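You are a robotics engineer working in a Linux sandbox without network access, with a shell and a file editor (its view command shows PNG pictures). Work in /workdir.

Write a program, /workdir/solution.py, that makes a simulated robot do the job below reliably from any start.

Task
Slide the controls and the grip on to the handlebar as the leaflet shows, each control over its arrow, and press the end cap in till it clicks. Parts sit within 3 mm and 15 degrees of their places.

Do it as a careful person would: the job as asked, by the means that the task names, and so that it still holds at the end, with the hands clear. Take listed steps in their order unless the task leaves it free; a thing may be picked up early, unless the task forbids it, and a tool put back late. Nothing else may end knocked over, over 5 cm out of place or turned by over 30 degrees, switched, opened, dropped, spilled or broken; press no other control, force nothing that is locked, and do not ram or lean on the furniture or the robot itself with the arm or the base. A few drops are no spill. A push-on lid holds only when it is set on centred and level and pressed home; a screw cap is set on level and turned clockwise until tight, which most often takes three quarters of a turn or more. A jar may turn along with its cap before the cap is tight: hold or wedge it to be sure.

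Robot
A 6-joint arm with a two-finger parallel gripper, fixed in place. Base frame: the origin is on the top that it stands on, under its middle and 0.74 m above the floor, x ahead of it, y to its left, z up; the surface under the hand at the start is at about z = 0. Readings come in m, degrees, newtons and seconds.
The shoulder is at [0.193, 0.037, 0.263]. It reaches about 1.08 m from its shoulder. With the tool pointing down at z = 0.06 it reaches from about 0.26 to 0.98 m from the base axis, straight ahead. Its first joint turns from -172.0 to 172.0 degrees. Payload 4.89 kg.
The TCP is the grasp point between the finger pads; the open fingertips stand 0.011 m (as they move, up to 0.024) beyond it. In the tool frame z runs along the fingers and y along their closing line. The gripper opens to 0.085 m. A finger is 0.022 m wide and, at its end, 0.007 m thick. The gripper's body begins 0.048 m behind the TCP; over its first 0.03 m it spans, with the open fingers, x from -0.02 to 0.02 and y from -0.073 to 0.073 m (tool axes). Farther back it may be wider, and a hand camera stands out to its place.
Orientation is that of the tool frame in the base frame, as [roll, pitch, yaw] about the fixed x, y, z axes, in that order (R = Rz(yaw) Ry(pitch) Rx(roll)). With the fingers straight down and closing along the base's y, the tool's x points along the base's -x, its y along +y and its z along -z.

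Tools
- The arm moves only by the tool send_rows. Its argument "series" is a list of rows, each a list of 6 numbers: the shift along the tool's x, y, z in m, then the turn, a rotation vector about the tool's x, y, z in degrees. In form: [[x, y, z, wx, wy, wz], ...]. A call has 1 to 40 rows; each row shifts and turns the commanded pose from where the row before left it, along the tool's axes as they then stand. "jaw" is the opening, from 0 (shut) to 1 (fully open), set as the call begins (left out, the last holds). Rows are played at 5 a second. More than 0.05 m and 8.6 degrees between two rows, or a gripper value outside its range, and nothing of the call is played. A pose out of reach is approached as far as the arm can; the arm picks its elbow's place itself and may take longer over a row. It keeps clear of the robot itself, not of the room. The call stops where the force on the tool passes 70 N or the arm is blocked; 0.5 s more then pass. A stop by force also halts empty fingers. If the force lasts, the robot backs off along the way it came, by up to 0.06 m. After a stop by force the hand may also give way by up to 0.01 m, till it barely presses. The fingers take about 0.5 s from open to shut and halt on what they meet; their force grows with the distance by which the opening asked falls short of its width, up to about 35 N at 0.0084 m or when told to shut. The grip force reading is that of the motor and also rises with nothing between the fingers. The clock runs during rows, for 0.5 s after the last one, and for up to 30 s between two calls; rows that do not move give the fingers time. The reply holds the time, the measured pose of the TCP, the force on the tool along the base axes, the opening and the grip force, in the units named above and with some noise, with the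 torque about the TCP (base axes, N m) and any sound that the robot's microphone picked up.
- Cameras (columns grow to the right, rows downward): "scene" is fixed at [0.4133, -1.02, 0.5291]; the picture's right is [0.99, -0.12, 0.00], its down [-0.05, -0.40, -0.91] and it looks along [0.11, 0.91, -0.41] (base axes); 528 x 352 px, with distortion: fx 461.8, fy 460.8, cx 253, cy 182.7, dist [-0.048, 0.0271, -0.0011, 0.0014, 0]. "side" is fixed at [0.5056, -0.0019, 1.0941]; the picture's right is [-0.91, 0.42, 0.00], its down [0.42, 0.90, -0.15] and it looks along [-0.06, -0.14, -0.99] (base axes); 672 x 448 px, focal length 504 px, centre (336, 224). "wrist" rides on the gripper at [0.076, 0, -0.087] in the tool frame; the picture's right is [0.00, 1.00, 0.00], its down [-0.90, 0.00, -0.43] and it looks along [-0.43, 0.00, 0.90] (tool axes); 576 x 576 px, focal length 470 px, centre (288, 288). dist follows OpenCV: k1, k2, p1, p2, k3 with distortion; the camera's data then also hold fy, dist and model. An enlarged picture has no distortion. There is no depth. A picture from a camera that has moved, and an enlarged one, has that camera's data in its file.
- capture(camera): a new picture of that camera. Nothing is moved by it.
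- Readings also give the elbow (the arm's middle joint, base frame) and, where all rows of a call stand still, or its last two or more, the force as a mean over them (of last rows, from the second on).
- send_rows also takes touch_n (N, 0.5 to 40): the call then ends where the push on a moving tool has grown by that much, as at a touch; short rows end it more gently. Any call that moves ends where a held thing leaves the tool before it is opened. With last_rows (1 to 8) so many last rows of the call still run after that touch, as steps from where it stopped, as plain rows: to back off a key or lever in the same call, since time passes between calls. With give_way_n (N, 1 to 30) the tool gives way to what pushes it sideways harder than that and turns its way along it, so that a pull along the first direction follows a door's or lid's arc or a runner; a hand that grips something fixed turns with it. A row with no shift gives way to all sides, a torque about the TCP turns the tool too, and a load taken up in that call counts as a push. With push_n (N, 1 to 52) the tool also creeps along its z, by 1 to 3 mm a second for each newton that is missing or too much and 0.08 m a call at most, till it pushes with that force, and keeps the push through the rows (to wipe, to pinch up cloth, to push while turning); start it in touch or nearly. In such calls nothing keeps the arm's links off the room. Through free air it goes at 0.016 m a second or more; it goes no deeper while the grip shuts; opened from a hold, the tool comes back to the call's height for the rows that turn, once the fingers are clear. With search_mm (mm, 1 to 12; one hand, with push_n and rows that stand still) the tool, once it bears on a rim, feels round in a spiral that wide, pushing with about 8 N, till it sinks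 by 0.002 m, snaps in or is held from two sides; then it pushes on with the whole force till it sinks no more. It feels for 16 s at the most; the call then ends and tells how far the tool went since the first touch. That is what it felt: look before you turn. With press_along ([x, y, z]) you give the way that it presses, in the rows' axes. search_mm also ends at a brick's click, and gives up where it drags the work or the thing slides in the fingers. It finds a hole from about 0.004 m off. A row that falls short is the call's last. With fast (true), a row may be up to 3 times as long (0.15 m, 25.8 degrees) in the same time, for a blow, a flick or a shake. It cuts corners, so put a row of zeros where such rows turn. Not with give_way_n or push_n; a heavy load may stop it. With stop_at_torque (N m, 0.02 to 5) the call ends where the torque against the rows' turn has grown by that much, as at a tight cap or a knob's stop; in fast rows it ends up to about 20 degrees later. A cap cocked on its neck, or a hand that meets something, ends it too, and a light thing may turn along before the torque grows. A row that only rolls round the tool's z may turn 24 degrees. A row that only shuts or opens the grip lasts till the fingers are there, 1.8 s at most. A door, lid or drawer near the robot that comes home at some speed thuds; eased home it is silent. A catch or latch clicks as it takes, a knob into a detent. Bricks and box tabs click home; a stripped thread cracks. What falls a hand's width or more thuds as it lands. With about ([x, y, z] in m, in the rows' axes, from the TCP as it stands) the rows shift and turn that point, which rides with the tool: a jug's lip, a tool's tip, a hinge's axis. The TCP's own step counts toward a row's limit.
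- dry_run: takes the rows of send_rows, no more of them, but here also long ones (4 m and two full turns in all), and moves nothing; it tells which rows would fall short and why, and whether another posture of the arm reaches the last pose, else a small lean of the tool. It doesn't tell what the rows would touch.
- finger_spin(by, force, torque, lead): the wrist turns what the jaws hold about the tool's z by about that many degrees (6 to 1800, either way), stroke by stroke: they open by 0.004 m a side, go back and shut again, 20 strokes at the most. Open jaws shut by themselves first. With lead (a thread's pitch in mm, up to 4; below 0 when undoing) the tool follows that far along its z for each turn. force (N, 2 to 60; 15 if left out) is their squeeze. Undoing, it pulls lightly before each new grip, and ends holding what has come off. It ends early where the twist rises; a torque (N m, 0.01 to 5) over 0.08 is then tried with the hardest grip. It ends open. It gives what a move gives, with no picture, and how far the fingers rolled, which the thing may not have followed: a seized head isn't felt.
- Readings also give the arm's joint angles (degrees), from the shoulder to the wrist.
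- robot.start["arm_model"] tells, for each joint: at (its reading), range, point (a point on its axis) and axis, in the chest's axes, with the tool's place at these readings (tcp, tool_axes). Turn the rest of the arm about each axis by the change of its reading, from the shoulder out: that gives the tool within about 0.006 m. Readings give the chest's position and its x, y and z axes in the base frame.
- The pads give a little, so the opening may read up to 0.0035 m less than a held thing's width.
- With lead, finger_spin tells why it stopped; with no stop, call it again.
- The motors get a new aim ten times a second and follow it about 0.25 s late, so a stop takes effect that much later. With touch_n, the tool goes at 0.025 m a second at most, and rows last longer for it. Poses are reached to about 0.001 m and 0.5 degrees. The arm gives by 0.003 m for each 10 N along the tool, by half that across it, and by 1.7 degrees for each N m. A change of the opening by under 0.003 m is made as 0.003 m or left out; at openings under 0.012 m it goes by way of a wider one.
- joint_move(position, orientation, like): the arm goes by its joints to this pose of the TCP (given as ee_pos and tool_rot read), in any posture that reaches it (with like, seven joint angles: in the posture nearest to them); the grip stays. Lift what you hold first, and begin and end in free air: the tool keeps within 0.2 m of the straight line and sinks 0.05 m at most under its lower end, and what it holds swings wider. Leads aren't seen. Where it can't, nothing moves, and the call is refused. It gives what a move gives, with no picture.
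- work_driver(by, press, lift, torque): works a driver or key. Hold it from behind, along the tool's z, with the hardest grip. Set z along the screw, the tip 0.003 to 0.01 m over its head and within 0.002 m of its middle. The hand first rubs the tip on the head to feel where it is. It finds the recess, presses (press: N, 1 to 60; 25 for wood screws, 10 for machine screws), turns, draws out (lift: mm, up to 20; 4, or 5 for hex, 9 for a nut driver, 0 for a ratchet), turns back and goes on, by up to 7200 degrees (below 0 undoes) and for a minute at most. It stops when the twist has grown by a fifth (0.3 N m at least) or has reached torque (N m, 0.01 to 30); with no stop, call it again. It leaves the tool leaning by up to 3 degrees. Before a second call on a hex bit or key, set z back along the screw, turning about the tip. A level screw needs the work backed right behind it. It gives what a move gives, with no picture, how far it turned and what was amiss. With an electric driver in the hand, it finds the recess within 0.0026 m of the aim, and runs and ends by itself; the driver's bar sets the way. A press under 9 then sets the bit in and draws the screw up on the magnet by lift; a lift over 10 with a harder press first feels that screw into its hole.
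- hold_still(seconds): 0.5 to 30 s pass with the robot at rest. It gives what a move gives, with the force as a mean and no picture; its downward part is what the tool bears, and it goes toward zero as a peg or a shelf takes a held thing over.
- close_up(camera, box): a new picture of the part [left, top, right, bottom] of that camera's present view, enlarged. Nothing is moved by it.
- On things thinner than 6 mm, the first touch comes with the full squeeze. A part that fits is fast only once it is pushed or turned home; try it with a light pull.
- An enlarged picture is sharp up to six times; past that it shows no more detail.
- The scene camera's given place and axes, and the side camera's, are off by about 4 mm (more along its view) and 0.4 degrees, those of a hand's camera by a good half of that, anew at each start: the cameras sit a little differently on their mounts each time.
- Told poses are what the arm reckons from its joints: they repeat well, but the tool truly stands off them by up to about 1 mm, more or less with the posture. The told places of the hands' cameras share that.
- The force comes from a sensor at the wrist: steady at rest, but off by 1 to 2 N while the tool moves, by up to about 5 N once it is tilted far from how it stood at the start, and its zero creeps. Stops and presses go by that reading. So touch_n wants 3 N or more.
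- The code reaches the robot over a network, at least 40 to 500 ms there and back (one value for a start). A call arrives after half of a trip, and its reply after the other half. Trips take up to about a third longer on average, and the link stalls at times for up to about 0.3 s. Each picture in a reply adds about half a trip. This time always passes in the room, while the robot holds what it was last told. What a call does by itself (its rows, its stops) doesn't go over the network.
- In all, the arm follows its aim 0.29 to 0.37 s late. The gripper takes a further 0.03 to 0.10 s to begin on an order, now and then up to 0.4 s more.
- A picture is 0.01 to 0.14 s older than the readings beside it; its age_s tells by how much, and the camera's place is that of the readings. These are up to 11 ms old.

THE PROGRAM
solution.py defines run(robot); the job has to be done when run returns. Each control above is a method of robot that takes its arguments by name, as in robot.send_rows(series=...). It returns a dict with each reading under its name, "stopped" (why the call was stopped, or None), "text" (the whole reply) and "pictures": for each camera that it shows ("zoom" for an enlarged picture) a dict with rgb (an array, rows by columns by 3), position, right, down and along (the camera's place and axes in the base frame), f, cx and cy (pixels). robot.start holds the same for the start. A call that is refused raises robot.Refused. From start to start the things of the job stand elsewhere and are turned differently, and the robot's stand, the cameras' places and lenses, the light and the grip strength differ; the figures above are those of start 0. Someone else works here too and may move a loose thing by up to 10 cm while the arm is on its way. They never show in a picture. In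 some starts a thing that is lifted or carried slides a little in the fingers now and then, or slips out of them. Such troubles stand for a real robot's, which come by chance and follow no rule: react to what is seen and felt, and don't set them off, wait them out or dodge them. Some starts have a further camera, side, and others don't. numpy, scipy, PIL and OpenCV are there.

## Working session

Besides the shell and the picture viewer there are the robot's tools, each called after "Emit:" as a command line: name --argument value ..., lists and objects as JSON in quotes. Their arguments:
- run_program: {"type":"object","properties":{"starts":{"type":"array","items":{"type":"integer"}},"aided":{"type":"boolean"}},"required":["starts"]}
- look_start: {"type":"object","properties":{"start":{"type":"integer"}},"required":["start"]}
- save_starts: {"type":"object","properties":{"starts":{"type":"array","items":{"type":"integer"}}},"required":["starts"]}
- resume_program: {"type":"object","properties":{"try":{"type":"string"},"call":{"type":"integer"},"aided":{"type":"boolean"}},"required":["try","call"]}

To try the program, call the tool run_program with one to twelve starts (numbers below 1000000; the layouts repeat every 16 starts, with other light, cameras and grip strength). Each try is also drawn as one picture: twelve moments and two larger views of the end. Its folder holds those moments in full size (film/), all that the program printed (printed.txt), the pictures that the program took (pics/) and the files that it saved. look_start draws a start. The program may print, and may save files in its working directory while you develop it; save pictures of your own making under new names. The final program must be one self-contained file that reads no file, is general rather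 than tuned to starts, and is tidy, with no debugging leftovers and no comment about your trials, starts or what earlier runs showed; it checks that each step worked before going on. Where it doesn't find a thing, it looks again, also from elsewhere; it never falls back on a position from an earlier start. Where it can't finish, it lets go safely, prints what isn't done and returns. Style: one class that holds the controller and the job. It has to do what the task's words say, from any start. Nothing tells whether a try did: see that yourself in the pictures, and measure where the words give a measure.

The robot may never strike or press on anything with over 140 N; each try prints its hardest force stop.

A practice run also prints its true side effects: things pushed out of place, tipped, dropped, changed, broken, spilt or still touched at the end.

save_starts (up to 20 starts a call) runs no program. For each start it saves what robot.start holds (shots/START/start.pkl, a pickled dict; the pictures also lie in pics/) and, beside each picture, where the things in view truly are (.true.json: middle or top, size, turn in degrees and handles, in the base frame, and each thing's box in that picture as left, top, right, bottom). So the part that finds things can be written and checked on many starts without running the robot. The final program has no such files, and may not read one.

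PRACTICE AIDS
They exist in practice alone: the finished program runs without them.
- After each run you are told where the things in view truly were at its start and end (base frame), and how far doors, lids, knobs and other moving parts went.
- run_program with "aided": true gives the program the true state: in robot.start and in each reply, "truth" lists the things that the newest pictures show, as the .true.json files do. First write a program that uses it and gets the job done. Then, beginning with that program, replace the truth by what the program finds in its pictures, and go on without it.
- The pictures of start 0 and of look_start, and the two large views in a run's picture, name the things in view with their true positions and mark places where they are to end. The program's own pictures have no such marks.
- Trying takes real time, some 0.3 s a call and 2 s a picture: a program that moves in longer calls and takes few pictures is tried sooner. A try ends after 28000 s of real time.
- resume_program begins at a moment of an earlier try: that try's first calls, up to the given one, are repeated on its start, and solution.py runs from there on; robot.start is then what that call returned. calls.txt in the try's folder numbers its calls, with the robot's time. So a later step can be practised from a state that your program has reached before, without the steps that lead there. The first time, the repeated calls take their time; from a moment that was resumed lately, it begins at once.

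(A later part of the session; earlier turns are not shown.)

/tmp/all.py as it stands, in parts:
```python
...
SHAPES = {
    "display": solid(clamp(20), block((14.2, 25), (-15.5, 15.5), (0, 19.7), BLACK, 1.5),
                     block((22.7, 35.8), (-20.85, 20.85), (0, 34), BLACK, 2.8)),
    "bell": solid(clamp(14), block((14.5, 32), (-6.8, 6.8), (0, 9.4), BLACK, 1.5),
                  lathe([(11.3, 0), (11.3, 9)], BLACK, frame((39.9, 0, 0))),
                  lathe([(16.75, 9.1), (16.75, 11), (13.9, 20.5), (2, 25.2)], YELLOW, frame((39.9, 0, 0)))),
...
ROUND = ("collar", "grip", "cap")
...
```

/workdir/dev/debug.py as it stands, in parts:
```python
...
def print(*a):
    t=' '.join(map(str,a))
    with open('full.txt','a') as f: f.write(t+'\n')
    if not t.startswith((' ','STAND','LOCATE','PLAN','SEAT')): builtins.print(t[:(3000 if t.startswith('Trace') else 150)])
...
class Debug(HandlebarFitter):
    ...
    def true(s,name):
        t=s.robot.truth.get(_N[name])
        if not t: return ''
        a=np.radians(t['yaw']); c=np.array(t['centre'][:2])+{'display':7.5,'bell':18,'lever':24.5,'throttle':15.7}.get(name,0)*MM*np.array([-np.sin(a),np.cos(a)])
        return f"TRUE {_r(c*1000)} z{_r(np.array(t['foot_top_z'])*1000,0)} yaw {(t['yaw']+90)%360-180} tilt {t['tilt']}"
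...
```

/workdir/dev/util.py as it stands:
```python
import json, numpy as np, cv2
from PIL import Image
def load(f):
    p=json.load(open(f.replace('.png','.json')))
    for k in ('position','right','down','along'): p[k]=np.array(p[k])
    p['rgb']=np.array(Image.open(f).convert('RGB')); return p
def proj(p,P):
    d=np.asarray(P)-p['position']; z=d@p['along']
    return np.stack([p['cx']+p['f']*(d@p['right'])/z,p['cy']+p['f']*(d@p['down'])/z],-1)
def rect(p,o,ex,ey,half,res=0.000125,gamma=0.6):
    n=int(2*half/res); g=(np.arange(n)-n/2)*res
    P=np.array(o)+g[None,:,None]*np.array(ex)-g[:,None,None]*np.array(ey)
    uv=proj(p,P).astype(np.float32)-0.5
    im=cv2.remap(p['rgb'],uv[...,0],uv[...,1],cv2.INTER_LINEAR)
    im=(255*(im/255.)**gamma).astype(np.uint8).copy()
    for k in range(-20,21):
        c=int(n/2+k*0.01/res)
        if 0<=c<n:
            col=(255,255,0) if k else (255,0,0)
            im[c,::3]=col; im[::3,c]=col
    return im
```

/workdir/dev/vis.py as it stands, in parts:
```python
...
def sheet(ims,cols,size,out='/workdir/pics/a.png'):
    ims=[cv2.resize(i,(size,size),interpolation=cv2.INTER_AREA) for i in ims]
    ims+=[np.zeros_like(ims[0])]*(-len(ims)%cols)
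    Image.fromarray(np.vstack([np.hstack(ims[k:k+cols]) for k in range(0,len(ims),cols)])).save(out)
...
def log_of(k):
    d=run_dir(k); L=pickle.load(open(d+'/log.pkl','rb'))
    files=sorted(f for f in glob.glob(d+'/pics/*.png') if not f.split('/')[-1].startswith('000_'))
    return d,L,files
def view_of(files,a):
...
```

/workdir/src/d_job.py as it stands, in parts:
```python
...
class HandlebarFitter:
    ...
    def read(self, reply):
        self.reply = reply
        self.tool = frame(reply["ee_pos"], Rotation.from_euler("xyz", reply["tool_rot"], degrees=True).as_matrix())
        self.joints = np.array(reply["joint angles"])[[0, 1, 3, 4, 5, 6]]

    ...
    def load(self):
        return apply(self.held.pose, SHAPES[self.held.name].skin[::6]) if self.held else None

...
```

View /workdir/runs/025_start3/film.png

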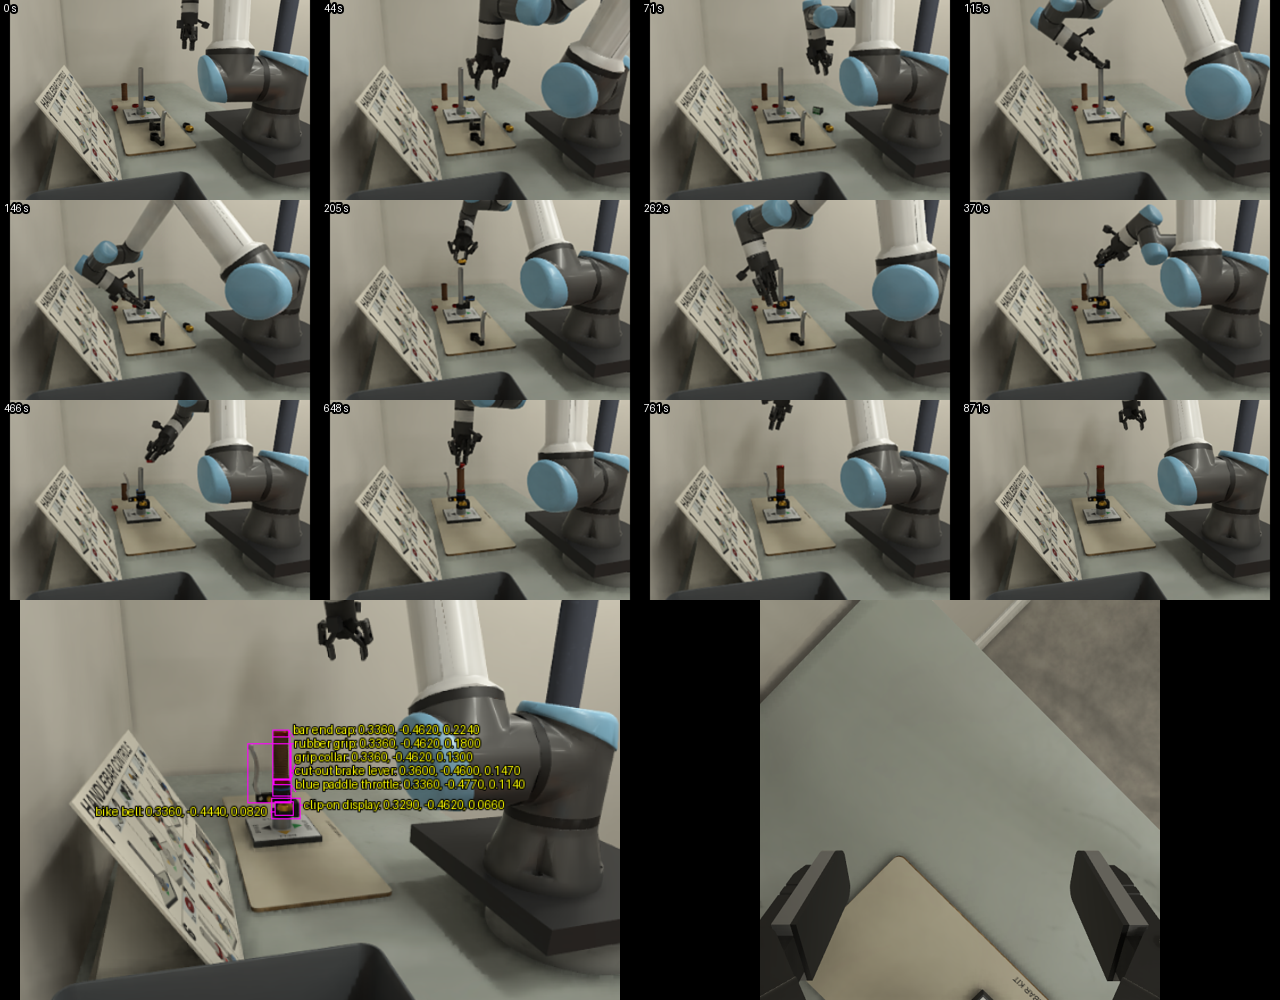

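```bash
cd /workdir && grep -v "^    #" runs/025_start0/full.txt | cut -c1-230 | head -120; grep -n "left the tool" runs/025_start0/full.txt | cut -c1-200; cat dev/ov.py
```

```text
STAND [563.0, -160.1, 0.0] yaw -45.0 up [0.0, 0.0] tilt 0.0 fix [1.19, 1.76, 0.48, 0.03, -0.04, 0.09] skew [1.4, 0.45, -0.17] white [156.5 150.  134. ] {'name': 'handlebar stand', 'centre': [0.562, -0.159, 0.118], 'size': [0.146, 
  SPOT collar 0.93 [724.7, -70.9, 0.0] yaw 0.0 up [0.0, 0.0] tilt 0.0 TRUE [722.0, -70.0] z[0.0, 10.0] yaw -142.0 tilt 0
  SPOT display 0.79 [337.0, -15.1, 9.0] yaw 0.0 up [0.0, 0.0] tilt 0.0 TRUE [334.5, -15.0] z[9.0, 43.0] yaw 0.0 tilt 0
  SPOT lever 0.77 [393.8, 51.6, 9.0] yaw 15.0 up [0.0, 0.0] tilt 0.0 TRUE [392.0, 54.9] z[9.0, 138.0] yaw 12.0 tilt 0
  spot time 0.6 pic 12
  SPOT cap 0.94 [649.1, -234.9, 9.0] yaw 0.0 up [0.0, 0.0] tilt 0.0 TRUE [648.0, -233.0] z[9.0, 33.0] yaw 35.0 tilt 0
  SPOT bell 0.83 [599.7, -374.5, 9.0] yaw 105.0 up [0.0, 0.0] tilt 0.0 TRUE [599.3, -373.2] z[9.0, 35.0] yaw 107.0 tilt 0
  SPOT throttle 0.83 [718.3, -393.0, 9.0] yaw 165.0 up [0.0, 0.0] tilt 0.0 TRUE [716.5, -388.2] z[9.0, 31.0] yaw 172.0 tilt 0
  SPOT grip 0.68 [829.2, -303.4, 9.0] yaw 0.0 up [0.0, 0.0] tilt 0.0 TRUE [828.0, -302.0] z[9.0, 99.0] yaw 147.0 tilt 0
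  spot time 0.9 pic 14
  FIT display call 14 t 23.3
  spot time 0.1 pic 16
LOCATE display merit 0.85 share 0.65 [335.3, -15.6, 9.0] yaw 0.5 up [0.0, 0.0] tilt 0.0 TRUE [334.5, -15.0] z[9.0, 43.0] yaw 0.0 tilt 0 (1.0s)
PLAN display cost -14.9 lean 15 az 0 w 30.8 open 47 q [-26.0, 16.0, 149.0, 151.0, 97.0, -25.0] RESTAGE (5.9s)
  TAKE share [0.71] shift [-0.1, 0.0, 0.1] w 0.0307
  HOLD display change [-0.3, -0.3, 2.5, -0.0, -1.3, -0.0] shares [0.95] in tool [-2.6, -0.5, 25.0] axis 0.2 [334.1, -15.6, 61.6] yaw 0.6 up [1.3, -0.1] tilt 1.3 TRUE [333.5, -15.1] z[59.0, 93.0] yaw 1.0 tilt 0
  spot time 0.0 pic 37
LOCATE display merit 0.79 share 0.83 [421.9, -297.1, -0.0] yaw 20.3 up [-0.0, -0.0] tilt 0.0 TRUE [421.0, -296.6] z[0.0, 34.0] yaw 20.0 tilt 0 (0.8s)
PLAN display cost -11.5 lean 52 az -180 w 30.8 open 47 q [-84.0, 39.0, 138.0, 159.0, 40.0, 67.0] direct (1.6s)
  TAKE share [0.86] shift [-0.3, 0.6, 0.2] w 0.0314
  HOLD display change [0.0, 0.0, 0.0, 0.0, 0.0, -0.0] shares [] in tool [-13.3, 0.3, 23.7] axis -0.2 [421.2, -296.9, 50.3] yaw 20.0 up [0.1, -0.1] tilt 0.1 TRUE [443.1, -280.6] z[0.0, 58.0] yaw 38.0 tilt 90
display: it isn't in the fingers as it should be
  SPOT display 0.71 [444.8, -293.5, 0.0] yaw 75.0 up [0.0, 0.0] tilt 0.0 TRUE [443.1, -280.6] z[0.0, 58.0] yaw 38.0 tilt 90
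  spot time 0.1 pic 52
  spot time 0.2 pic 54
LOCATE display merit 0.90 share 0.32 [438.0, -267.9, 36.0] yaw -103.4 up [-86.5, -2.8] tilt 87.9 TRUE [443.1, -280.6] z[0.0, 58.0] yaw 38.0 tilt 90 (0.2s)
display: its outline doesn't fit
  SPOT display 0.76 [458.7, -259.0, 35.8] yaw -120.0 up [-90.0, 0.0] tilt 90.0 TRUE [443.1, -280.6] z[0.0, 58.0] yaw 38.0 tilt 90
  spot time 0.3 pic 61
  spot time 0.2 pic 63
LOCATE display merit 0.84 share 0.34 [453.6, -290.7, 36.1] yaw 82.5 up [-88.5, -1.0] tilt 89.0 TRUE [443.1, -280.6] z[0.0, 58.0] yaw 38.0 tilt 90 (1.0s)
display: its outline doesn't fit
  SPOT display 0.53 [463.4, -261.7, 35.8] yaw -135.0 up [-90.0, 0.0] tilt 90.0 TRUE [443.1, -280.6] z[0.0, 58.0] yaw 38.0 tilt 90
  spot time 0.6 pic 70
  SPOT display 0.60 [441.3, -263.1, 0.0] yaw -45.0 up [0.0, 0.0] tilt 0.0 TRUE [443.1, -280.6] z[0.0, 58.0] yaw 38.0 tilt 90
  spot time 0.4 pic 72
  spot time 0.3 pic 74
LOCATE display merit 0.85 share 0.33 [453.4, -290.6, 36.0] yaw 60.3 up [-88.7, -1.2] tilt 89.5 TRUE [443.1, -280.6] z[0.0, 58.0] yaw 38.0 tilt 90 (1.1s)
display: its outline doesn't fit
  SPOT display 0.61 [457.9, -292.7, 0.0] yaw 105.0 up [0.0, 0.0] tilt 0.0 TRUE [443.1, -280.6] z[0.0, 58.0] yaw 38.0 tilt 90
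  spot time 0.1 pic 81
  spot time 0.2 pic 83
LOCATE display merit 0.88 share 0.39 [453.8, -290.3, 35.9] yaw 82.9 up [-88.6, -1.0] tilt 89.0 TRUE [443.1, -280.6] z[0.0, 58.0] yaw 38.0 tilt 90 (0.8s)
display: its outline doesn't fit
  SPOT display 0.76 [458.3, -260.3, 35.8] yaw -120.0 up [-90.0, 0.0] tilt 90.0 TRUE [443.1, -280.6] z[0.0, 58.0] yaw 38.0 tilt 90
  spot time 0.3 pic 90
  spot time 0.3 pic 92
LOCATE display merit 0.83 share 0.82 [435.8, -286.9, 36.6] yaw -86.3 up [-89.7, -0.2] tilt 90.2 TRUE [443.1, -280.6] z[0.0, 58.0] yaw 38.0 tilt 90 (0.9s)
PLAN display cost -14.8 lean -23 az -180 w 30.8 open 47 q [-40.0, 31.0, 122.0, 148.0, 112.0, 103.0] RESTAGE (5.0s)
  TAKE share [1.0] shift [0.1, 0.4, 0.1] w 0.0307
  HOLD display change [-0.1, 0.1, 0.1, -0.2, -0.6, 0.1] shares [0.82] in tool [-14.7, -0.5, 19.3] axis -0.1 [435.9, -285.7, 87.4] yaw 33.0 up [-89.6, -0.0] tilt 89.6 TRUE [443.1, -279.6] z[50.0, 108.0] yaw 38.0 tilt 90
  spot time 0.2 pic 113
LOCATE display merit 0.81 share 0.82 [428.5, -301.0, 0.2] yaw 80.0 up [-0.0, 0.0] tilt 0.0 TRUE [428.7, -300.4] z[0.0, 34.0] yaw 80.0 tilt 0 (1.0s)
PLAN display cost -9.7 lean 45 az 0 w 41.8 open 58 q [-32.0, 46.0, 135.0, 202.0, 131.0, -120.0] direct (1.9s)
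  TAKE share [0.62] shift [0.2, -0.3, 0.1] w 0.0419
  HOLD display change [0.0, 0.0, 0.0, -0.0, -0.0, 0.0] shares [] in tool [5.8, 0.7, 48.2] axis -0.1 [428.1, -301.5, 50.3] yaw 79.9 up [0.0, -0.0] tilt 0.0 TRUE [427.7, -304.4] z[0.0, 34.0] yaw 80.0 tilt 0
display: it isn't in the fingers as it should be
  SPOT display 0.44 [427.8, -304.8, 0.0] yaw 75.0 up [0.0, 0.0] tilt 0.0 TRUE [427.7, -304.4] z[0.0, 34.0] yaw 80.0 tilt 0
  spot time 0.9 pic 128
  spot time 0.4 pic 130
  SPOT display 0.84 [427.5, -304.9, 0.0] yaw 75.0 up [0.0, 0.0] tilt 0.0 TRUE [427.7, -304.4] z[0.0, 34.0] yaw 80.0 tilt 0
  spot time 0.3 pic 132
  spot time 0.0 pic 134
LOCATE display merit 0.79 share 0.81 [428.3, -305.4, 0.3] yaw 80.3 up [-0.0, 0.0] tilt 0.0 TRUE [427.7, -304.4] z[0.0, 34.0] yaw 80.0 tilt 0 (1.1s)
PLAN display cost -8.8 lean 53 az 0 w 41.8 open 58 q [-30.0, 52.0, 133.0, 209.0, 138.0, -121.0] direct (1.9s)
  TAKE share [0.73] shift [0.2, 0.0, 0.1] w 0.0419
  HOLD display change [0.8, -0.4, 0.8, -0.1, -0.3, -0.0] shares [0.91] in tool [1.0, -0.5, 47.1] axis 0.3 [428.5, -304.5, 50.8] yaw 80.2 up [0.4, -0.1] tilt 0.4 TRUE [427.7, -305.4] z[49.0, 84.0] yaw 80.0 tilt 0
  BAR moved [-0.47, 0.95] share 1.0
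  HOLD display change [-2.2, 0.0, -4.6, 0.2, -2.0, 0.1] shares [0.86] in tool [-1.3, -0.5, 51.7] axis 0.0 [573.0, -207.7, 241.2] yaw -135.0 up [1.8, 0.1] tilt 1.8 TRUE [574.3, -206.7] z[240.0, 275.0] yaw -135.0 tilt 1
  MOUNT cost 2.2 drop 0 lean 55 az -90 q [-61.0, 32.0, 129.0, 139.0, 38.0, 63.0]
  THREAD True [-0.8, -0.8, 218.5] yaw -90.0 up [-0.2, 0.2] tilt 0.3
SEAT display shares [0.83] [0.9, 1.4, 0.6] yaw 0.2 up [-0.8, 0.4] tilt 0.9 TRUE [562.3, -159.7] z[49.0, 84.0] yaw -135.0 tilt 1 (11s)
  FIT bell call 172 t 340.0
  spot time 0.0 pic 174
LOCATE bell merit 0.82 share 0.80 [599.5, -373.7, 9.2] yaw 107.0 up [-0.0, -0.0] tilt 0.0 TRUE [599.3, -373.2] z[9.0, 35.0] yaw 107.0 tilt 0 (0.3s)
PLAN bell cost -5.4 lean 52 az 142 w 30.8 open 47 q [-61.0, 55.0, 76.0, 92.0, 52.0, 36.0] direct (6.8s)
  TAKE share [0.79] shift [-0.2, 0.8, -0.0] w 0.0307
  HOLD bell change [-0.6, 0.1, 0.1, -3.4, -2.9, -4.2] shares [0.94] in tool [-12.7, -0.2, 23.2] axis -1.1 [599.4, -373.4, 59.4] yaw 102.8 up [3.0, -3.4] tilt 4.5 TRUE [598.7, -373.6] z[58.0, 88.0] yaw 102.0 tilt 3
  BAR moved [-0.28, 0.07] share 1.0
  HOLD bell change [-0.3, 0.3, 0.1, 1.5, 1.9, 0.3] shares [0.82] in tool [-12.9, -0.3, 22.8] axis -0.8 [552.6, -218.1, 245.9] yaw 135.4 up [-2.0, 1.4] tilt 2.4 TRUE [552.7, -217.7] z[242.0, 273.0] yaw 135.0 tilt 3
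  MOUNT cost 5.3 drop 10 lean 51 az -33 q [-45.0, 41.0, 93.0, 88.0, 65.0, 24.0]
  THREAD True [0.4, -0.5, 219.5] yaw 179.9 up [-0.1, -0.1] tilt 0.1
SEAT bell shares [0.86] [-1.4, 0.3, 1.2] yaw 1.0 up [-4.3, -0.1] tilt 4.3 TRUE [561.9, -158.5] z[66.0, 97.0] yaw 136.0 tilt 3 (11s)
  FIT lever call 208 t 410.3
  spot time 0.0 pic 210
LOCATE lever merit 0.80 share 0.71 [393.4, 52.6, 9.3] yaw 12.1 up [0.0, -0.0] tilt 0.0 TRUE [392.0, 54.9] z[9.0, 138.0] yaw 12.0 tilt 0 (0.5s)
PLAN lever cost -15.9 lean -7 az -160 w 30.8 open 47 q [-19.0, 21.0, 155.0, 182.0, 84.0, -51.0] RESTAGE (8.2s)
  TAKE share [0.65] shift [-0.1, -0.2, -0.1] w 0.0307
  HOLD lever change [0.6, -0.4, 0.1, 0.0, -1.0, -0.5] shares [0.68, 0.72, 0.76, 0.71, 0.82] in tool [1.6, -0.7, 25.6] axis 0.3 [393.6, 52.0, 59.6] yaw 11.9 up [1.1, -0.0] tilt 1.1 TRUE [391.0, 54.9] z[59.0, 188.0] yaw 12.0 tilt 0
  spot time 0.0 pic 231
LOCATE lever merit 0.74 share 0.68 [437.6, 10.9, 8.6] yaw 40.5 up [0.0, 0.0] tilt 0.0 TRUE [435.5, 12.9] z[9.0, 138.0] yaw 41.0 tilt 0 (0.2s)
PLAN lever cost -12.9 lean 53 az -160 w 30.8 open 47 q [-55.0, 32.0, 151.0, 153.0, 44.0, 52.0] direct (2.1s)
  TAKE share [0.62] shift [-0.6, 0.4, 0.0] w 0.0307
  HOLD lever change [0.3, 0.5, -0.5, 0.9, -1.2, 0.1] shares [0.85] in tool [-14.0, -0.6, 24.6] axis 0.3 [436.4, 12.2, 57.9] yaw 40.8 up [1.3, 0.9] tilt 1.6 TRUE [434.5, 13.9] z[59.0, 188.0] yaw 41.0 tilt 0
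lever: the arm didn't arrive (stopped in row 14: the held thing left the tool; the commanded pose is now the measured one)
  SPOT lever 0.58 [453.9, -92.9, 9.0] yaw 75.0 up [0.0, 0.0] tilt 0.0 TRUE [431.3, -57.3] z[-6.0, 100.0] yaw 135.0 tilt 85
  spot time 0.3 pic 248
  spot time 0.2 pic 250
  spot time 0.2 pic 252
  SPOT lever 0.80 [437.9, -107.2, 27.9] yaw 45.0 up [0.0, -84.3] tilt 84.3 TRUE [431.3, -57.3] z[-6.0, 100.0] yaw 135.0 tilt 85
  spot time 1.3 pic 254
  SPOT lever 0.47 [463.0, -89.1, 9.0] yaw 120.0 up [0.0, 0.0] tilt 0.0 TRUE [431.3, -57.3] z[-6.0, 100.0] yaw 135.0 tilt 85
  spot time 0.2 pic 256
LOCATE lever merit 0.45 share 0.15 [468.2, -82.0, 25.6] yaw 106.3 up [9.8, -77.3] tilt 97.9 TRUE [431.3, -57.3] z[-6.0, 100.0] yaw 135.0 tilt 85 (0.6s)
lever: its outline doesn't fit
  spot time 0.2 pic 263
  spot time 0.0 pic 265
  SPOT lever 0.47 [455.4, -52.9, 9.0] yaw -135.0 up [0.0, 0.0] tilt 0.0 TRUE [431.3, -57.3] z[-6.0, 100.0] yaw 135.0 tilt 85
  spot time 0.2 pic 267
  spot time 0.3 pic 269
  SPOT lever 0.54 [479.1, -83.7, 27.9] yaw 135.0 up [0.0, -84.3] tilt 84.3 TRUE [431.3, -57.3] z[-6.0, 100.0] yaw 135.0 tilt 85
  spot time 0.9 pic 271
  spot time 0.0 pic 273
  spot time 0.3 pic 275
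LOCATE lever merit 0.49 share 0.18 [460.6, -88.6, 15.2] yaw 89.5 up [9.1, -20.7] tilt 22.8 TRUE [431.3, -57.3] z[-6.0, 100.0] yaw 135.0 tilt 85 (0.6s)
lever: its outline doesn't fit
  spot time 0.2 pic 282
  spot time 0.2 pic 284
  SPOT lever 0.45 [446.1, -58.4, 9.0] yaw -45.0 up [0.0, 0.0] tilt 0.0 TRUE [431.3, -57.3] z[-6.0, 100.0] yaw 135.0 tilt 85
  spot time 0.2 pic 286
51:    #49 t98 n6  p[411.0, -300.4, 75.3] F[-0.4, -1.9, -0.7] w0.0 STOP row 6: the held thing left the tool  
129:    #125 t246 n6  p[435.5, -263.9, 80.2] F[-2.8, -0.4, 0.6] w0.0 STOP row 6: the held thing left the tool  
253:    #245 t489 n14  p[488.7, -170.3, 271.4] F[-0.3, -0.7, -0.9] w0.0 STOP row 14: the held thing left the tool HEARD thud 
254:lever: the arm didn't arrive (stopped in row 14: the held thing left the tool; the commanded pose is now the measured one)
# usage: ov.py run [indices...]   lists or overlays log entries
exec(open('/workdir/dev/vis.py').read())
d,L,files=log_of(sys.argv[1])
if len(sys.argv)==2:
    print(' '.join(f"{i}:{e['kind']}/{e['name']}" for i,e in enumerate(L)))
else:
    ims=[]
    for i in sys.argv[2:]:
        e=L[int(i)]
        for a in e['views']:
            v=view_of(files,a); print(i,e['kind'],e['name'],v.file[-14:],v.raw.shape)
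            ims.append(overlay(shape_of(e['name']),e['pose'],v) if e['pose'] is not None else PAL[v.labels])
    c=min(len(ims),3 if len(ims)<10 else 4); sheet(ims,c,min(700,1700//c))
```

```bash
cd /workdir && python3 dev/ov.py /workdir/runs/025_start0 | fold -w 250
```

```text
0:stand/stand 1:survey/ 2:survey/ 3:fit/display 4:survey/ 5:locate/display 6:near/display 7:hold/display 8:survey/ 9:locate/display 10:near/display 11:error/it_isn't_in_th 12:survey/ 13:survey/ 14:locate/display 15:error/its_outline_do 16:survey/ 17:
survey/ 18:locate/display 19:error/its_outline_do 20:survey/ 21:survey/ 22:survey/ 23:locate/display 24:error/its_outline_do 25:survey/ 26:survey/ 27:locate/display 28:error/its_outline_do 29:survey/ 30:survey/ 31:locate/display 32:near/display 33:ho
ld/display 34:survey/ 35:locate/display 36:near/display 37:error/it_isn't_in_th 38:survey/ 39:survey/ 40:survey/ 41:survey/ 42:locate/display 43:near/display 44:hold/display 45:bar/bore 46:hold/display 47:seat/display 48:fit/bell 49:survey/ 50:locate
/bell 51:near/bell 52:hold/bell 53:bar/bore 54:hold/bell 55:seat/bell 56:fit/lever 57:survey/ 58:locate/lever 59:near/lever 60:hold/lever 61:survey/ 62:locate/lever 63:near/lever 64:hold/lever 65:error/the_arm_didn't 66:survey/ 67:survey/ 68:survey/ 
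69:survey/ 70:survey/ 71:locate/lever 72:error/its_outline_do 73:survey/ 74:survey/ 75:survey/ 76:survey/ 77:survey/ 78:error/the_camera_can 79:survey/ 80:survey/ 81:locate/lever 82:error/its_outline_do 83:survey/ 84:survey/ 85:survey/ 86:survey/ 87:
survey/ 88:locate/lever 89:error/its_outline_do 90:survey/ 91:survey/ 92:survey/ 93:survey/ 94:survey/ 95:locate/lever 96:error/its_outline_do 97:survey/ 98:survey/ 99:survey/ 100:survey/ 101:survey/ 102:error/the_camera_can 103:survey/ 104:survey/ 1
05:locate/lever 106:error/its_outline_do 107:survey/ 108:survey/ 109:survey/ 110:survey/ 111:survey/ 112:locate/lever 113:error/its_outline_do 114:survey/ 115:survey/ 116:survey/ 117:survey/ 118:survey/ 119:locate/lever 120:error/its_outline_do 121:s
urvey/ 122:survey/ 123:survey/ 124:survey/ 125:survey/ 126:error/the_camera_can 127:survey/ 128:survey/ 129:locate/lever 130:error/its_outline_do 131:survey/ 132:survey/ 133:survey/ 134:survey/ 135:survey/ 136:locate/lever 137:error/its_outline_do 13
8:survey/ 139:survey/ 140:survey/ 141:survey/ 142:survey/ 143:locate/lever 144:error/its_outline_do 145:survey/ 146:survey/ 147:survey/ 148:survey/ 149:survey/ 150:error/the_camera_can 151:survey/ 152:survey/ 153:locate/lever 154:error/its_outline_do
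 155:survey/ 156:survey/ 157:survey/ 158:survey/ 159:survey/ 160:locate/lever 161:error/its_outline_do 162:error/the_lever_isn'
```

```bash
cd /workdir && cat > dev/raw.py <<'E'
# usage: raw.py run idx... : raw pictures of the log entries
exec(open('/workdir/dev/vis.py').read())
d,L,files=log_of(sys.argv[1]); ims=[]
for i in sys.argv[2:]:
    for a in L[int(i)]['views']:
        v=view_of(files,a); ims.append((255*np.clip(v.raw/max(1,np.percentile(v.raw,97))*0.9,0,1)**0.7).astype(np.uint8))
c=min(len(ims),3 if len(ims)<10 else 4); sheet(ims,c,min(600,1600//c))
E
python3 dev/raw.py /workdir/runs/025_start0 69 70 71 88 14
```

```text
(no output)
```

View /workdir/pics/a.png

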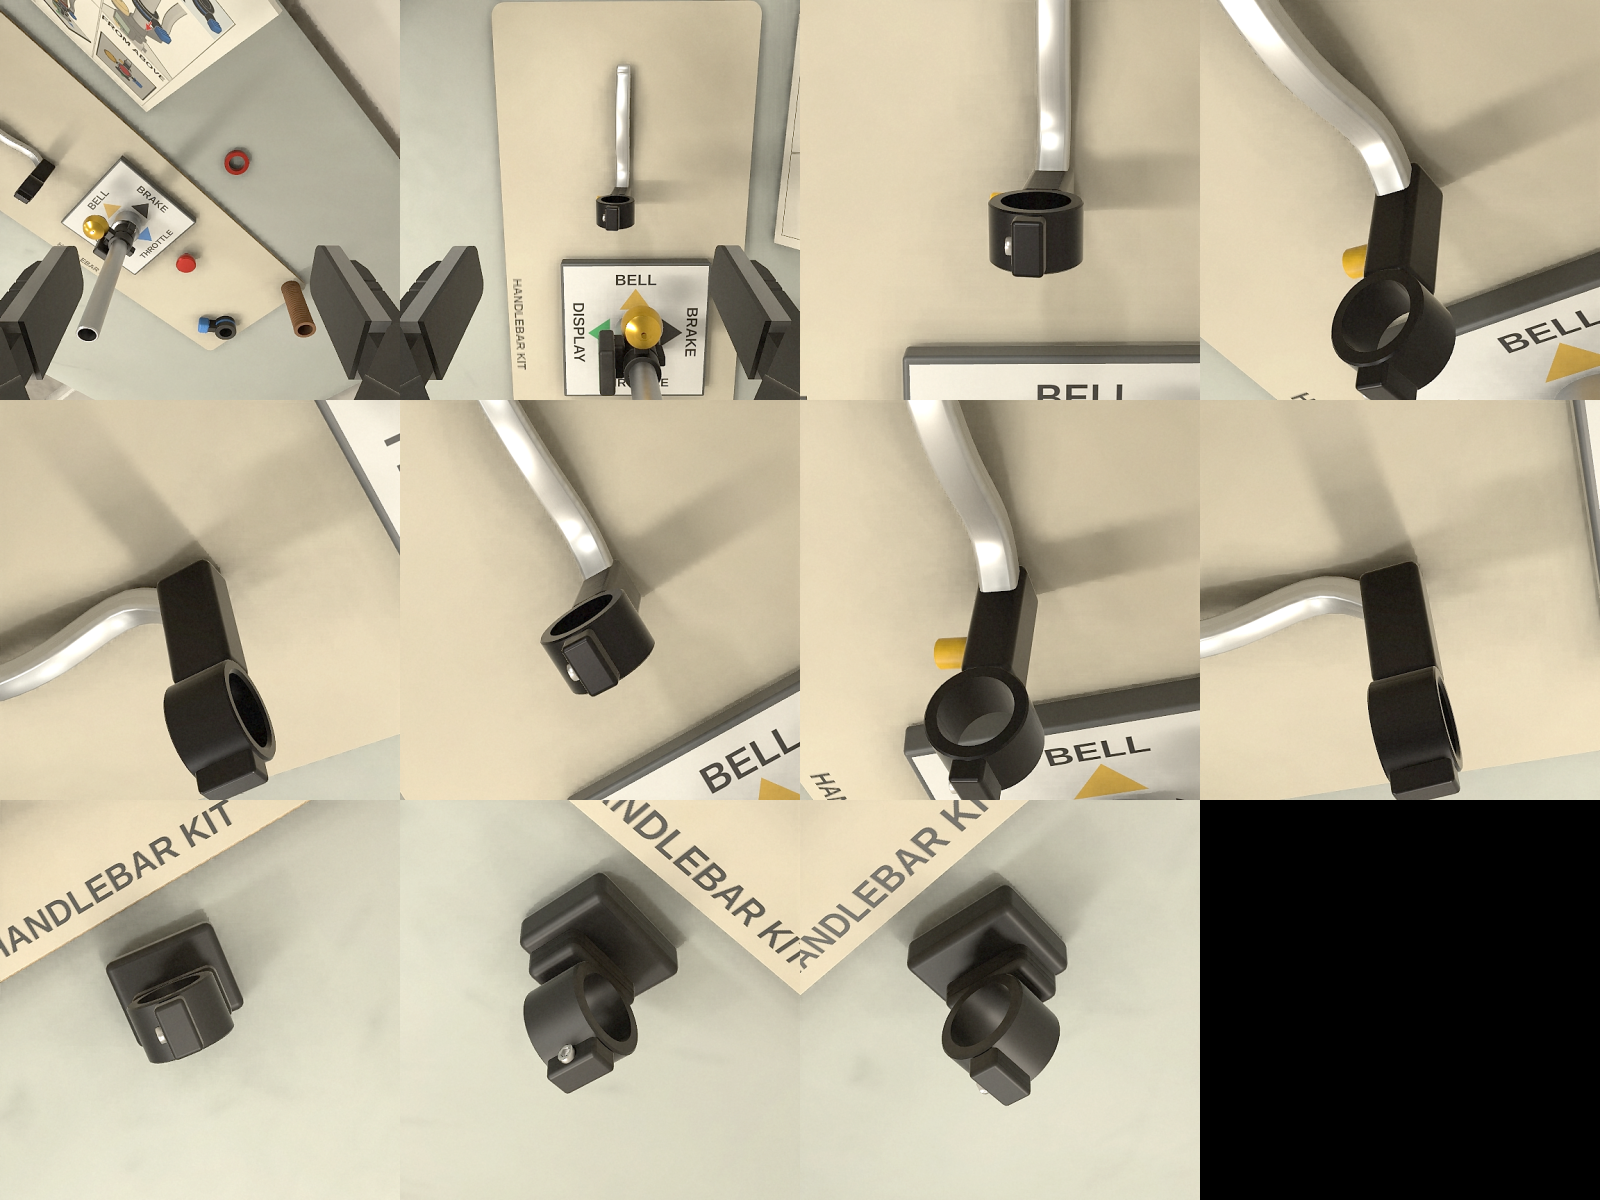

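```bash
cd /workdir && cat > dev/t20.py <<'E'
exec(open('/workdir/dev/vis.py').read())
from scipy.spatial import Delaunay
rng=np.random.default_rng(0)
for name,sh in SHAPES.items():
    lo,hi=sh.corners.min(0),sh.corners.max(0); P=rng.uniform(lo,hi,(200000,3)); ins=np.zeros(len(P),bool)
    for a,b in sh.spans:
        try: ins|=Delaunay(sh.corners[a:b]).find_simplex(P)>=0
        except Exception: pass
    com=P[ins].mean(0); H=sh.corners[ConvexHull(sh.corners).vertices]-com
    D=rng.normal(size=(6000,3)); D/=norm(D,axis=1)[:,None]
    h=lambda D:(-(D@H.T)).max(1)
    for step in np.r_[[0.05]*60,[0.01]*40,[0.002]*30]:
        E=D+rng.normal(size=D.shape)*step; E/=norm(E,axis=1)[:,None]; b=h(E)<h(D); D[b]=E[b]
    if name in ROUND: D=np.c_[norm(D[:,:2],axis=1),0*D[:,0],D[:,2]]
    print(name,'com',np.round(com*1000,1)); left=np.ones(len(D),bool)
    while left.sum()>10:
        c=cKDTree(D[left]).query_ball_point(D[left],0.12,return_length=True); d=D[left][c.argmax()]; m=left&(norm(D-d,axis=1)<0.2)
        print('   ',np.round(d,2),f'{m.mean()*100:.1f}% h {h(d[None])[0]*1000:.1f}'); left&=~m
E
python3 dev/t20.py; for s in 1 2 4 5 7 8 9 10 12 13 15; do python3 - <<E
import json,glob
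seen={}
for f in glob.glob('/workdir/shots/$s/pics/*.true.json'):
    j=json.load(open(f)); j=j if isinstance(j,list) else j.get('things',j)
    for t in j: seen[t['name']]=t
print($s,[(n,t['tilt']) for n,t in seen.items() if t.get('tilt',0)>3 and 'leaflet' not in n])
E
done
```

```text
display com [19.5 -0.  14.1]
    [-0. -0.  1.] 20.1% h 14.1
    [ 0.32 -0.01 -0.95] 16.8% h 17.4
    [-1.   -0.    0.01] 16.1% h 16.4
    [ 0.2  -0.98  0.  ] 15.5% h 19.3
    [0.18 0.98 0.  ] 15.5% h 19.4
    [ 0.38  0.29 -0.88] 1.3% h 20.6
    [-0.01 -0.   -1.  ] 1.0% h 20.1
    [0.03 0.31 0.95] 1.0% h 18.8
    [ 0.29 -0.91 -0.29] 0.9% h 22.2
    [ 0.39 -0.34 -0.86] 1.1% h 21.1
    [-0.32 -0.    0.95] 0.9% h 17.6
    [ 0.3   0.9  -0.32] 0.8% h 22.4
    [-0.94  0.    0.34] 0.8% h 19.1
    [ 0.03 -0.31  0.95] 0.7% h 18.8
    [ 0.39 -0.66 -0.64] 0.7% h 23.3
    [ 0.38  0.72 -0.58] 0.5% h 23.3
    [ 0.16 -0.94  0.32] 0.5% h 22.2
    [ 1.  0. -0.] 0.4% h 40.8
    [-0.96  0.   -0.3 ] 0.5% h 20.6
    [-0.33  0.   -0.94] 0.5% h 23.3
    [ 0.41  0.51 -0.76] 0.4% h 22.5
    [-0.59 -0.    0.81] 0.4% h 19.8
    [ 0.08 -0.6   0.79] 0.4% h 22.1
    [0.08 0.6  0.8 ] 0.4% h 22.0
    [0.16 0.94 0.31] 0.3% h 22.1
    [-0.11 -0.99  0.  ] 0.3% h 22.3
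    [-0.15  0.99 -0.  ] 0.3% h 22.6
    [-0.8 -0.  -0.6] 0.3% h 23.8
    [-0.96 -0.26  0.  ] 0.2% h 20.5
    [-0.78 -0.    0.63] 0.2% h 20.3
    [-0.94  0.33 -0.  ] 0.2% h 21.3
    [ 0.13 -0.82  0.56] 0.1% h 23.1
    [-0.63 -0.   -0.77] 0.1% h 24.6
    [-0.79  0.62  0.  ] 0.1% h 24.5
    [-0.84 -0.53  0.  ] 0.1% h 23.8
    [-0.6  0.8  0. ] 0.1% h 25.2
    [ 0.35 -0.8  -0.48] 0.1% h 23.3
    [0.12 0.79 0.6 ] 0.1% h 23.0
    [-0.36 -0.93  0.  ] 0.1% h 24.3
    [-0.63 -0.77 -0.  ] 0.1% h 25.3
bell com [27.2  0.  10.3]
    [-0.01  0.07  1.  ] 19.6% h 11.2
    [ 0.17  0.23 -0.96] 12.6% h 12.7
    [ 0.17 -0.23 -0.96] 11.4% h 12.7
    [ 0.01  0.97 -0.24] 8.5% h 16.3
    [ 0.01 -0.96 -0.27] 8.0% h 16.1
    [-0.08 -0.83  0.56] 6.3% h 16.1
    [-0.08  0.81  0.58] 6.2% h 16.2
    [ 0.02 -1.    0.04] 4.9% h 16.5
    [0.02 1.   0.08] 4.3% h 16.6
    [ 0.11  0.03 -0.99] 2.4% h 13.6
    [-0.03 -0.25  0.97] 2.4% h 13.1
    [-0.06 -0.55  0.83] 2.1% h 15.5
    [-0.06  0.55  0.83] 2.2% h 15.5
    [ 0.07 -0.79 -0.61] 1.9% h 16.3
    [ 0.12  0.52 -0.85] 1.5% h 14.5
    [ 0.12 -0.52 -0.84] 1.2% h 14.6
    [ 0.07  0.77 -0.63] 1.3% h 16.2
    [-0.03  0.31  0.95] 0.7% h 13.7
    [-0.03 -0.96  0.28] 0.5% h 16.8
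    [-0.05  0.93  0.37] 0.4% h 16.7
    [-0.31 -0.87 -0.37] 0.2% h 20.6
    [ 0.04  0.9  -0.43] 0.1% h 16.5
    [-0.34  0.91 -0.25] 0.2% h 20.6
    [ 0.22 -0.89 -0.4 ] 0.1% h 21.6
    [-0.02  0.38 -0.93] 0.1% h 14.9
    [-0.2  -0.72 -0.67] 0.1% h 19.7
    [ 0.26 -0.96 -0.07] 0.1% h 22.7
    [-0.23 -0.15  0.96] 0.1% h 15.9
    [-0.53 -0.8  -0.29] 0.1% h 22.9
    [ 0.35 -0.3  -0.89] 0.1% h 20.3
    [-0.14  0.01 -0.99] 0.0% h 16.8
    [-0.22  0.83 -0.52] 0.0% h 19.9
    [-0.36 -0.75  0.55] 0.0% h 19.7
    [ 0.33  0.62 -0.71] 0.1% h 22.4
    [-0.48 -0.41  0.77] 0.0% h 21.2
    [-0.26  0.1   0.96] 0.0% h 16.4
    [ 0.19  0.98 -0.02] 0.0% h 20.8
    [-0.57  0.7  -0.43] 0.1% h 24.1
    [ 0.21 -0.85  0.49] 0.0% h 24.2
    [-0.23  0.34  0.91] 0.0% h 16.9
    [ 0.57  0.25 -0.78] 0.0% h 30.5
    [-0.31  0.79  0.53] 0.0% h 19.0
    [0.21 0.41 0.89] 0.0% h 22.1
    [ 0.3  -0.56 -0.77] 0.0% h 20.8
    [-0.01 -0.36 -0.93] 0.0% h 14.7
    [-0.67 -0.53 -0.52] 0.0% h 25.6
    [-0.24 -0.97  0.02] 0.0% h 19.7
    [-0.5  -0.03 -0.86] 0.0% h 22.1
    [ 0.48 -0.65 -0.59] 0.0% h 27.8
    [-0.28  0.66 -0.7 ] 0.0% h 20.6
    [ 0.57 -0.47 -0.68] 0.0% h 31.1
    [-0.45  0.29  0.84] 0.0% h 20.5
    [-0.25 -0.59  0.77] 0.0% h 18.3
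    [ 0.58  0.03 -0.82] 0.0% h 29.9
lever com [32.8  0.3 32.6]
    [-0.1   0.99 -0.03] 23.3% h 11.9
    [ 0.01 -0.99 -0.13] 15.4% h 17.0
    [-0.39 -0.92  0.01] 13.0% h 17.9
    [-0. -0.  1.] 5.8% h 32.6
    [-0.99  0.05  0.15] 5.1% h 27.2
    [ 0.81 -0.02 -0.59] 4.2% h 35.4
    [ 0.18  0.97 -0.19] 3.4% h 19.0
    [-0.53  0.84  0.05] 3.6% h 19.7
    [ 0.46 -0.82 -0.34] 3.9% h 25.0
    [ 0.46  0.82 -0.34] 3.1% h 25.6
    [-0.65 -0.75  0.07] 2.2% h 21.9
    [ 0.68  0.55 -0.49] 2.1% h 32.2
    [ 0.23 -0.95 -0.21] 1.6% h 19.5
    [ 0.66 -0.59 -0.47] 1.7% h 31.2
    [ 0.78  0.27 -0.57] 1.2% h 35.3
    [-0.77  0.63  0.1 ] 1.4% h 24.7
    [ 0.77 -0.32 -0.56] 1.1% h 34.8
    [-0.14  0.87  0.46] 1.2% h 24.4
    [-0.85 -0.52  0.11] 0.7% h 25.8
    [-0.34 -0.9   0.29] 0.9% h 24.1
    [-0.24 -0.75  0.62] 0.8% h 30.1
    [-0.33  0.94  0.02] 0.5% h 15.1
    [-0.11  0.67  0.74] 0.6% h 31.0
    [-0.19  0.96  0.2 ] 0.5% h 17.8
    [-0.93  0.36  0.11] 0.5% h 27.5
    [-0.07  0.4   0.91] 0.5% h 33.8
    [-0.17 -0.98 -0.02] 0.4% h 18.5
    [-0.08 -0.49  0.87] 0.6% h 33.0
    [-0.97 -0.22  0.14] 0.3% h 27.4
    [-0.04 -0.22  0.98] 0.1% h 33.8
    [-0.14 -0.96  0.23] 0.1% h 24.3
    [-0.04  0.21  0.98] 0.1% h 34.0
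    [ 0.6  -0.26 -0.76] 0.0% h 58.4
    [-0.09 -0.87  0.48] 0.1% h 29.4
    [ 0.27 -0.84 -0.46] 0.1% h 41.7
throttle com [13.6 -0.  10.7]
    [-0.05  0.03 -1.  ] 23.8% h 11.7
    [-0.01 -0.01  1.  ] 23.0% h 11.3
    [-0.16 -0.99  0.  ] 15.5% h 17.1
    [-0.19  0.98  0.03] 14.6% h 17.2
    [-0.09 -0.31  0.95] 1.8% h 15.3
    [-0.09  0.32  0.94] 1.7% h 15.3
    [-0.11 -0.28 -0.95] 1.6% h 15.1
    [-0.14  0.41 -0.9 ] 1.7% h 16.6
    [-1. -0.  0.] 1.1% h 36.1
    [-0.21 -0.93  0.31] 1.1% h 18.9
    [-0.22  0.89 -0.4 ] 1.2% h 19.3
    [-0.21  0.9   0.38] 1.3% h 19.1
    [-0.22 -0.92 -0.34] 1.1% h 19.0
    [ 0.17 -0.98  0.  ] 1.1% h 21.7
    [-0.18  0.74  0.64] 0.9% h 19.3
    [0.13 0.99 0.  ] 1.1% h 21.1
    [-0.15 -0.62  0.77] 0.9% h 18.5
    [-0.19  0.68 -0.71] 0.8% h 19.0
    [-0.17 -0.57 -0.81] 0.7% h 18.1
    [ 0.46  0.89 -0.  ] 0.7% h 25.6
    [-0.14  0.56  0.82] 0.5% h 18.0
    [ 0.7  -0.72 -0.  ] 0.7% h 28.9
    [-0.19 -0.83  0.52] 0.4% h 19.5
    [ 0.83  0.56 -0.  ] 0.5% h 30.7
    [-0.2  -0.77 -0.6 ] 0.3% h 19.4
    [ 0.46 -0.89  0.01] 0.3% h 25.7
    [-0.21  0.96 -0.2 ] 0.3% h 18.3
    [ 0.98 -0.22 -0.  ] 0.3% h 32.7
    [0.98 0.2  0.  ] 0.3% h 32.7
    [ 0.86 -0.51 -0.  ] 0.1% h 31.0
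    [ 0.65  0.76 -0.  ] 0.1% h 28.2
    [-0.29  0.05  0.96] 0.1% h 20.1
    [-0.42  0.01 -0.91] 0.1% h 22.7
    [-0.54 -0.84  0.  ] 0.1% h 27.3
    [ 0.21 -0.28 -0.94] 0.1% h 20.3
    [-0.48 -0.09  0.87] 0.0% h 26.0
collar com [-0. -0.  5.]
    [ 0.12 -0.   -0.99] 38.7% h 6.9
    [0.12 0.   0.99] 37.0% h 7.0
    [ 1.  0. -0.] 23.5% h 17.4
    [ 0.42 -0.    0.91] 0.4% h 11.6
    [ 0.42 -0.   -0.91] 0.4% h 11.5
grip com [-0.  0. 45.]
    [ 1.   -0.   -0.03] 93.7% h 17.7
    [ 0.  0. -1.] 3.4% h 45.0
    [0. 0. 1.] 2.8% h 45.0
cap com [-0.   0.  15.7]
    [ 0.84 -0.    0.54] 41.8% h 14.4
    [ 0.11  0.   -0.99] 31.9% h 9.9
    [ 1. -0.  0.] 22.0% h 15.9
    [0. 0. 1.] 4.3% h 15.7
1 [('bike bell', 14), ('bar end cap', 180)]
2 [('clip-on display', 17)]
4 [('grip collar', 26)]
5 [('bike bell', 21), ('rubber grip', 90)]
7 [('blue paddle throttle', 13)]
8 [('blue paddle throttle', 12), ('rubber grip', 90)]
9 [('bike bell', 9), ('grip collar', 25)]
10 [('bike bell', 9), ('blue paddle throttle', 9)]
12 [('clip-on display', 13), ('grip collar', 17)]
13 [('blue paddle throttle', 23)]
15 [('bike bell', 22)]
```

```bash
cd /workdir && cat dev/t12.py dev/pall.sh; python3 dev/ov.py /workdir/runs/025_start3 | fold -w 250
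```

```text
exec(open('/workdir/dev/vis.py').read())
class R: pass
def world(i):
    d={}
    for j in (i,i+16,i+32,1 if i==13 else i):
      if j<36:
        for c in ['scene','side','wrist']:
            for o in json.load(open(f'shots/{j}/pics/000_{c}.true.json'))['things']:
                if j%16==i or o['name']=='handlebar stand': d[o['name']]=o
    r=R(); r.start=pickle.load(open(f'shots/{i}/start.pkl','rb')); h=HandlebarFitter(r)
    o=d['handlebar stand']; h.kit=h.stand=frame([*o['centre'][:2],0])@turn(z=o['yaw'])
    for n,k in NAMES.items():
        t=d[k]; T=true_pose(n,t)
        if t['tilt']>=80: T=resting(SHAPES[n],(1,0,0) if t['tilt']<100 else (0,0,-1),t['yaw'],t['centre'],t['foot_top_z'][0])
        elif t['tilt']: T[2,3]=0.009
        h.loose[n]=T
    return h
if __name__=='__main__':
  for i in map(int,sys.argv[1:]):
    h=world(i); print('layout',i)
    for n in ORDER:
      for k in range(3):
        t=time.time()
        try: p,tg=h.plan(n)
        except RuntimeError as e: print('  ',n,'FAIL',e,round(time.time()-t,1)); break
        m=None if tg else h.plan_mount(n,p.hold,p.width)
        print('  ',n,f'cost {p.cost:.1f} lean {angle(p.tool[:3,2],-UP)*np.sign(p.tool[2,0]):.0f} az {heading(-(inv(p.hold))[:3,2]):.0f} open {(p.opening-p.width)*1000:.0f}','RESTAGE' if tg else (m and f'mount {m.cost:.1f} drop {m.drop*1000:.0f} lean {angle(m.tool[:3,2],-UP):.0f} q {np.round(joints_for(m.tool))}'),round(time.time()-t,1))
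        if not tg: break
        h.loose[n]=h.plan_put(n,p.hold,p.width,tg).target; print('      to',show(inv(h.kit)@h.loose[n]))
      del h.loose[n]; h.fitted[n]=h.seat(n)
cd /workdir; (timeout 570 python3 dev/t12.py 0 1 2 3 4 5 6 7 > /tmp/p1.txt 2>&1 & timeout 570 python3 dev/t12.py 8 9 10 11 12 13 14 15 > /tmp/p2.txt 2>&1; wait); cat /tmp/p1.txt /tmp/p2.txt | grep -v "to \[" | sed -e 's/ q \[.*\]//' -e 's/cost //' -e 's/open 16//' -e 's/lean /L/g' -e 's/mount /m/' -e 's/ drop /d/' -e 's/az -\?0 //' | awk '/^layout/{printf "\n%s ",$0;next}{printf "|%s",$0}' | tr -s ' '
0:stand/stand 1:survey/ 2:survey/ 3:fit/display 4:survey/ 5:locate/display 6:near/display 7:hold/display 8:survey/ 9:locate/display 10:near/display 11:hold/display 12:bar/bore 13:hold/display 14:seat/display 15:fit/bell 16:survey/ 17:locate/bell 18:n
ear/bell 19:hold/bell 20:bar/bore 21:hold/bell 22:seat/bell 23:fit/lever 24:survey/ 25:locate/lever 26:near/lever 27:hold/lever 28:bar/bore 29:hold/lever 30:seat/lever 31:fit/throttle 32:survey/ 33:locate/throttle 34:near/throttle 35:hold/throttle 36
:bar/bore 37:hold/throttle 38:seat/throttle 39:fit/collar 40:survey/ 41:locate/collar 42:near/collar 43:hold/collar 44:bar/bore 45:hold/collar 46:seat/collar 47:fit/grip 48:survey/ 49:locate/grip 50:near/grip 51:hold/grip 52:bar/bore 53:hold/grip 54:
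seat/grip 55:fit/cap 56:survey/ 57:locate/cap 58:near/cap 59:hold/cap 60:error/it_sits_too_aw 61:survey/ 62:locate/cap 63:near/cap 64:hold/cap 65:bar/bore 66:hold/cap 67:seat/cap 68:error/the_arm_didn't 69:seat/cap 70:error/the_arm_didn't 71:seat/cap
 72:error/the_arm_didn't 73:seat/cap 74:survey/ 75:survey/ 76:survey/ 77:survey/ 78:survey/ 79:survey/ 80:survey/ 81:error/it_isn't_to_be 82:survey/ 83:survey/ 84:survey/ 85:survey/ 86:survey/ 87:error/the_camera_can 88:survey/ 89:error/it_isn't_to_b
e 90:survey/ 91:survey/ 92:survey/ 93:survey/ 94:survey/ 95:survey/ 96:survey/ 97:error/it_isn't_to_be 98:survey/ 99:survey/ 100:survey/ 101:survey/ 102:survey/ 103:survey/ 104:survey/ 105:error/it_isn't_to_be 106:survey/ 107:survey/ 108:survey/ 109:
survey/ 110:survey/ 111:error/the_camera_can 112:survey/ 113:error/it_isn't_to_be 114:error/the_cap_isn't_
```

```bash
cd /workdir && python3 dev/ov.py /workdir/runs/025_start3 54 57 58 59 64 69
```

```text
54 seat grip s/310_zoom.png (576, 576, 3)
54 seat grip s/312_zoom.png (576, 576, 3)
54 seat grip /313_wrist.png (576, 576, 3)
57 locate cap s/316_zoom.png (576, 576, 3)
57 locate cap s/318_zoom.png (576, 576, 3)
57 locate cap s/320_zoom.png (576, 576, 3)
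58 near cap s/324_zoom.png (576, 576, 3)
59 hold cap s/329_zoom.png (576, 576, 3)
64 hold cap s/351_zoom.png (576, 576, 3)
69 seat cap s/383_zoom.png (576, 576, 3)
69 seat cap s/385_zoom.png (576, 576, 3)
69 seat cap /386_wrist.png (576, 576, 3)
```

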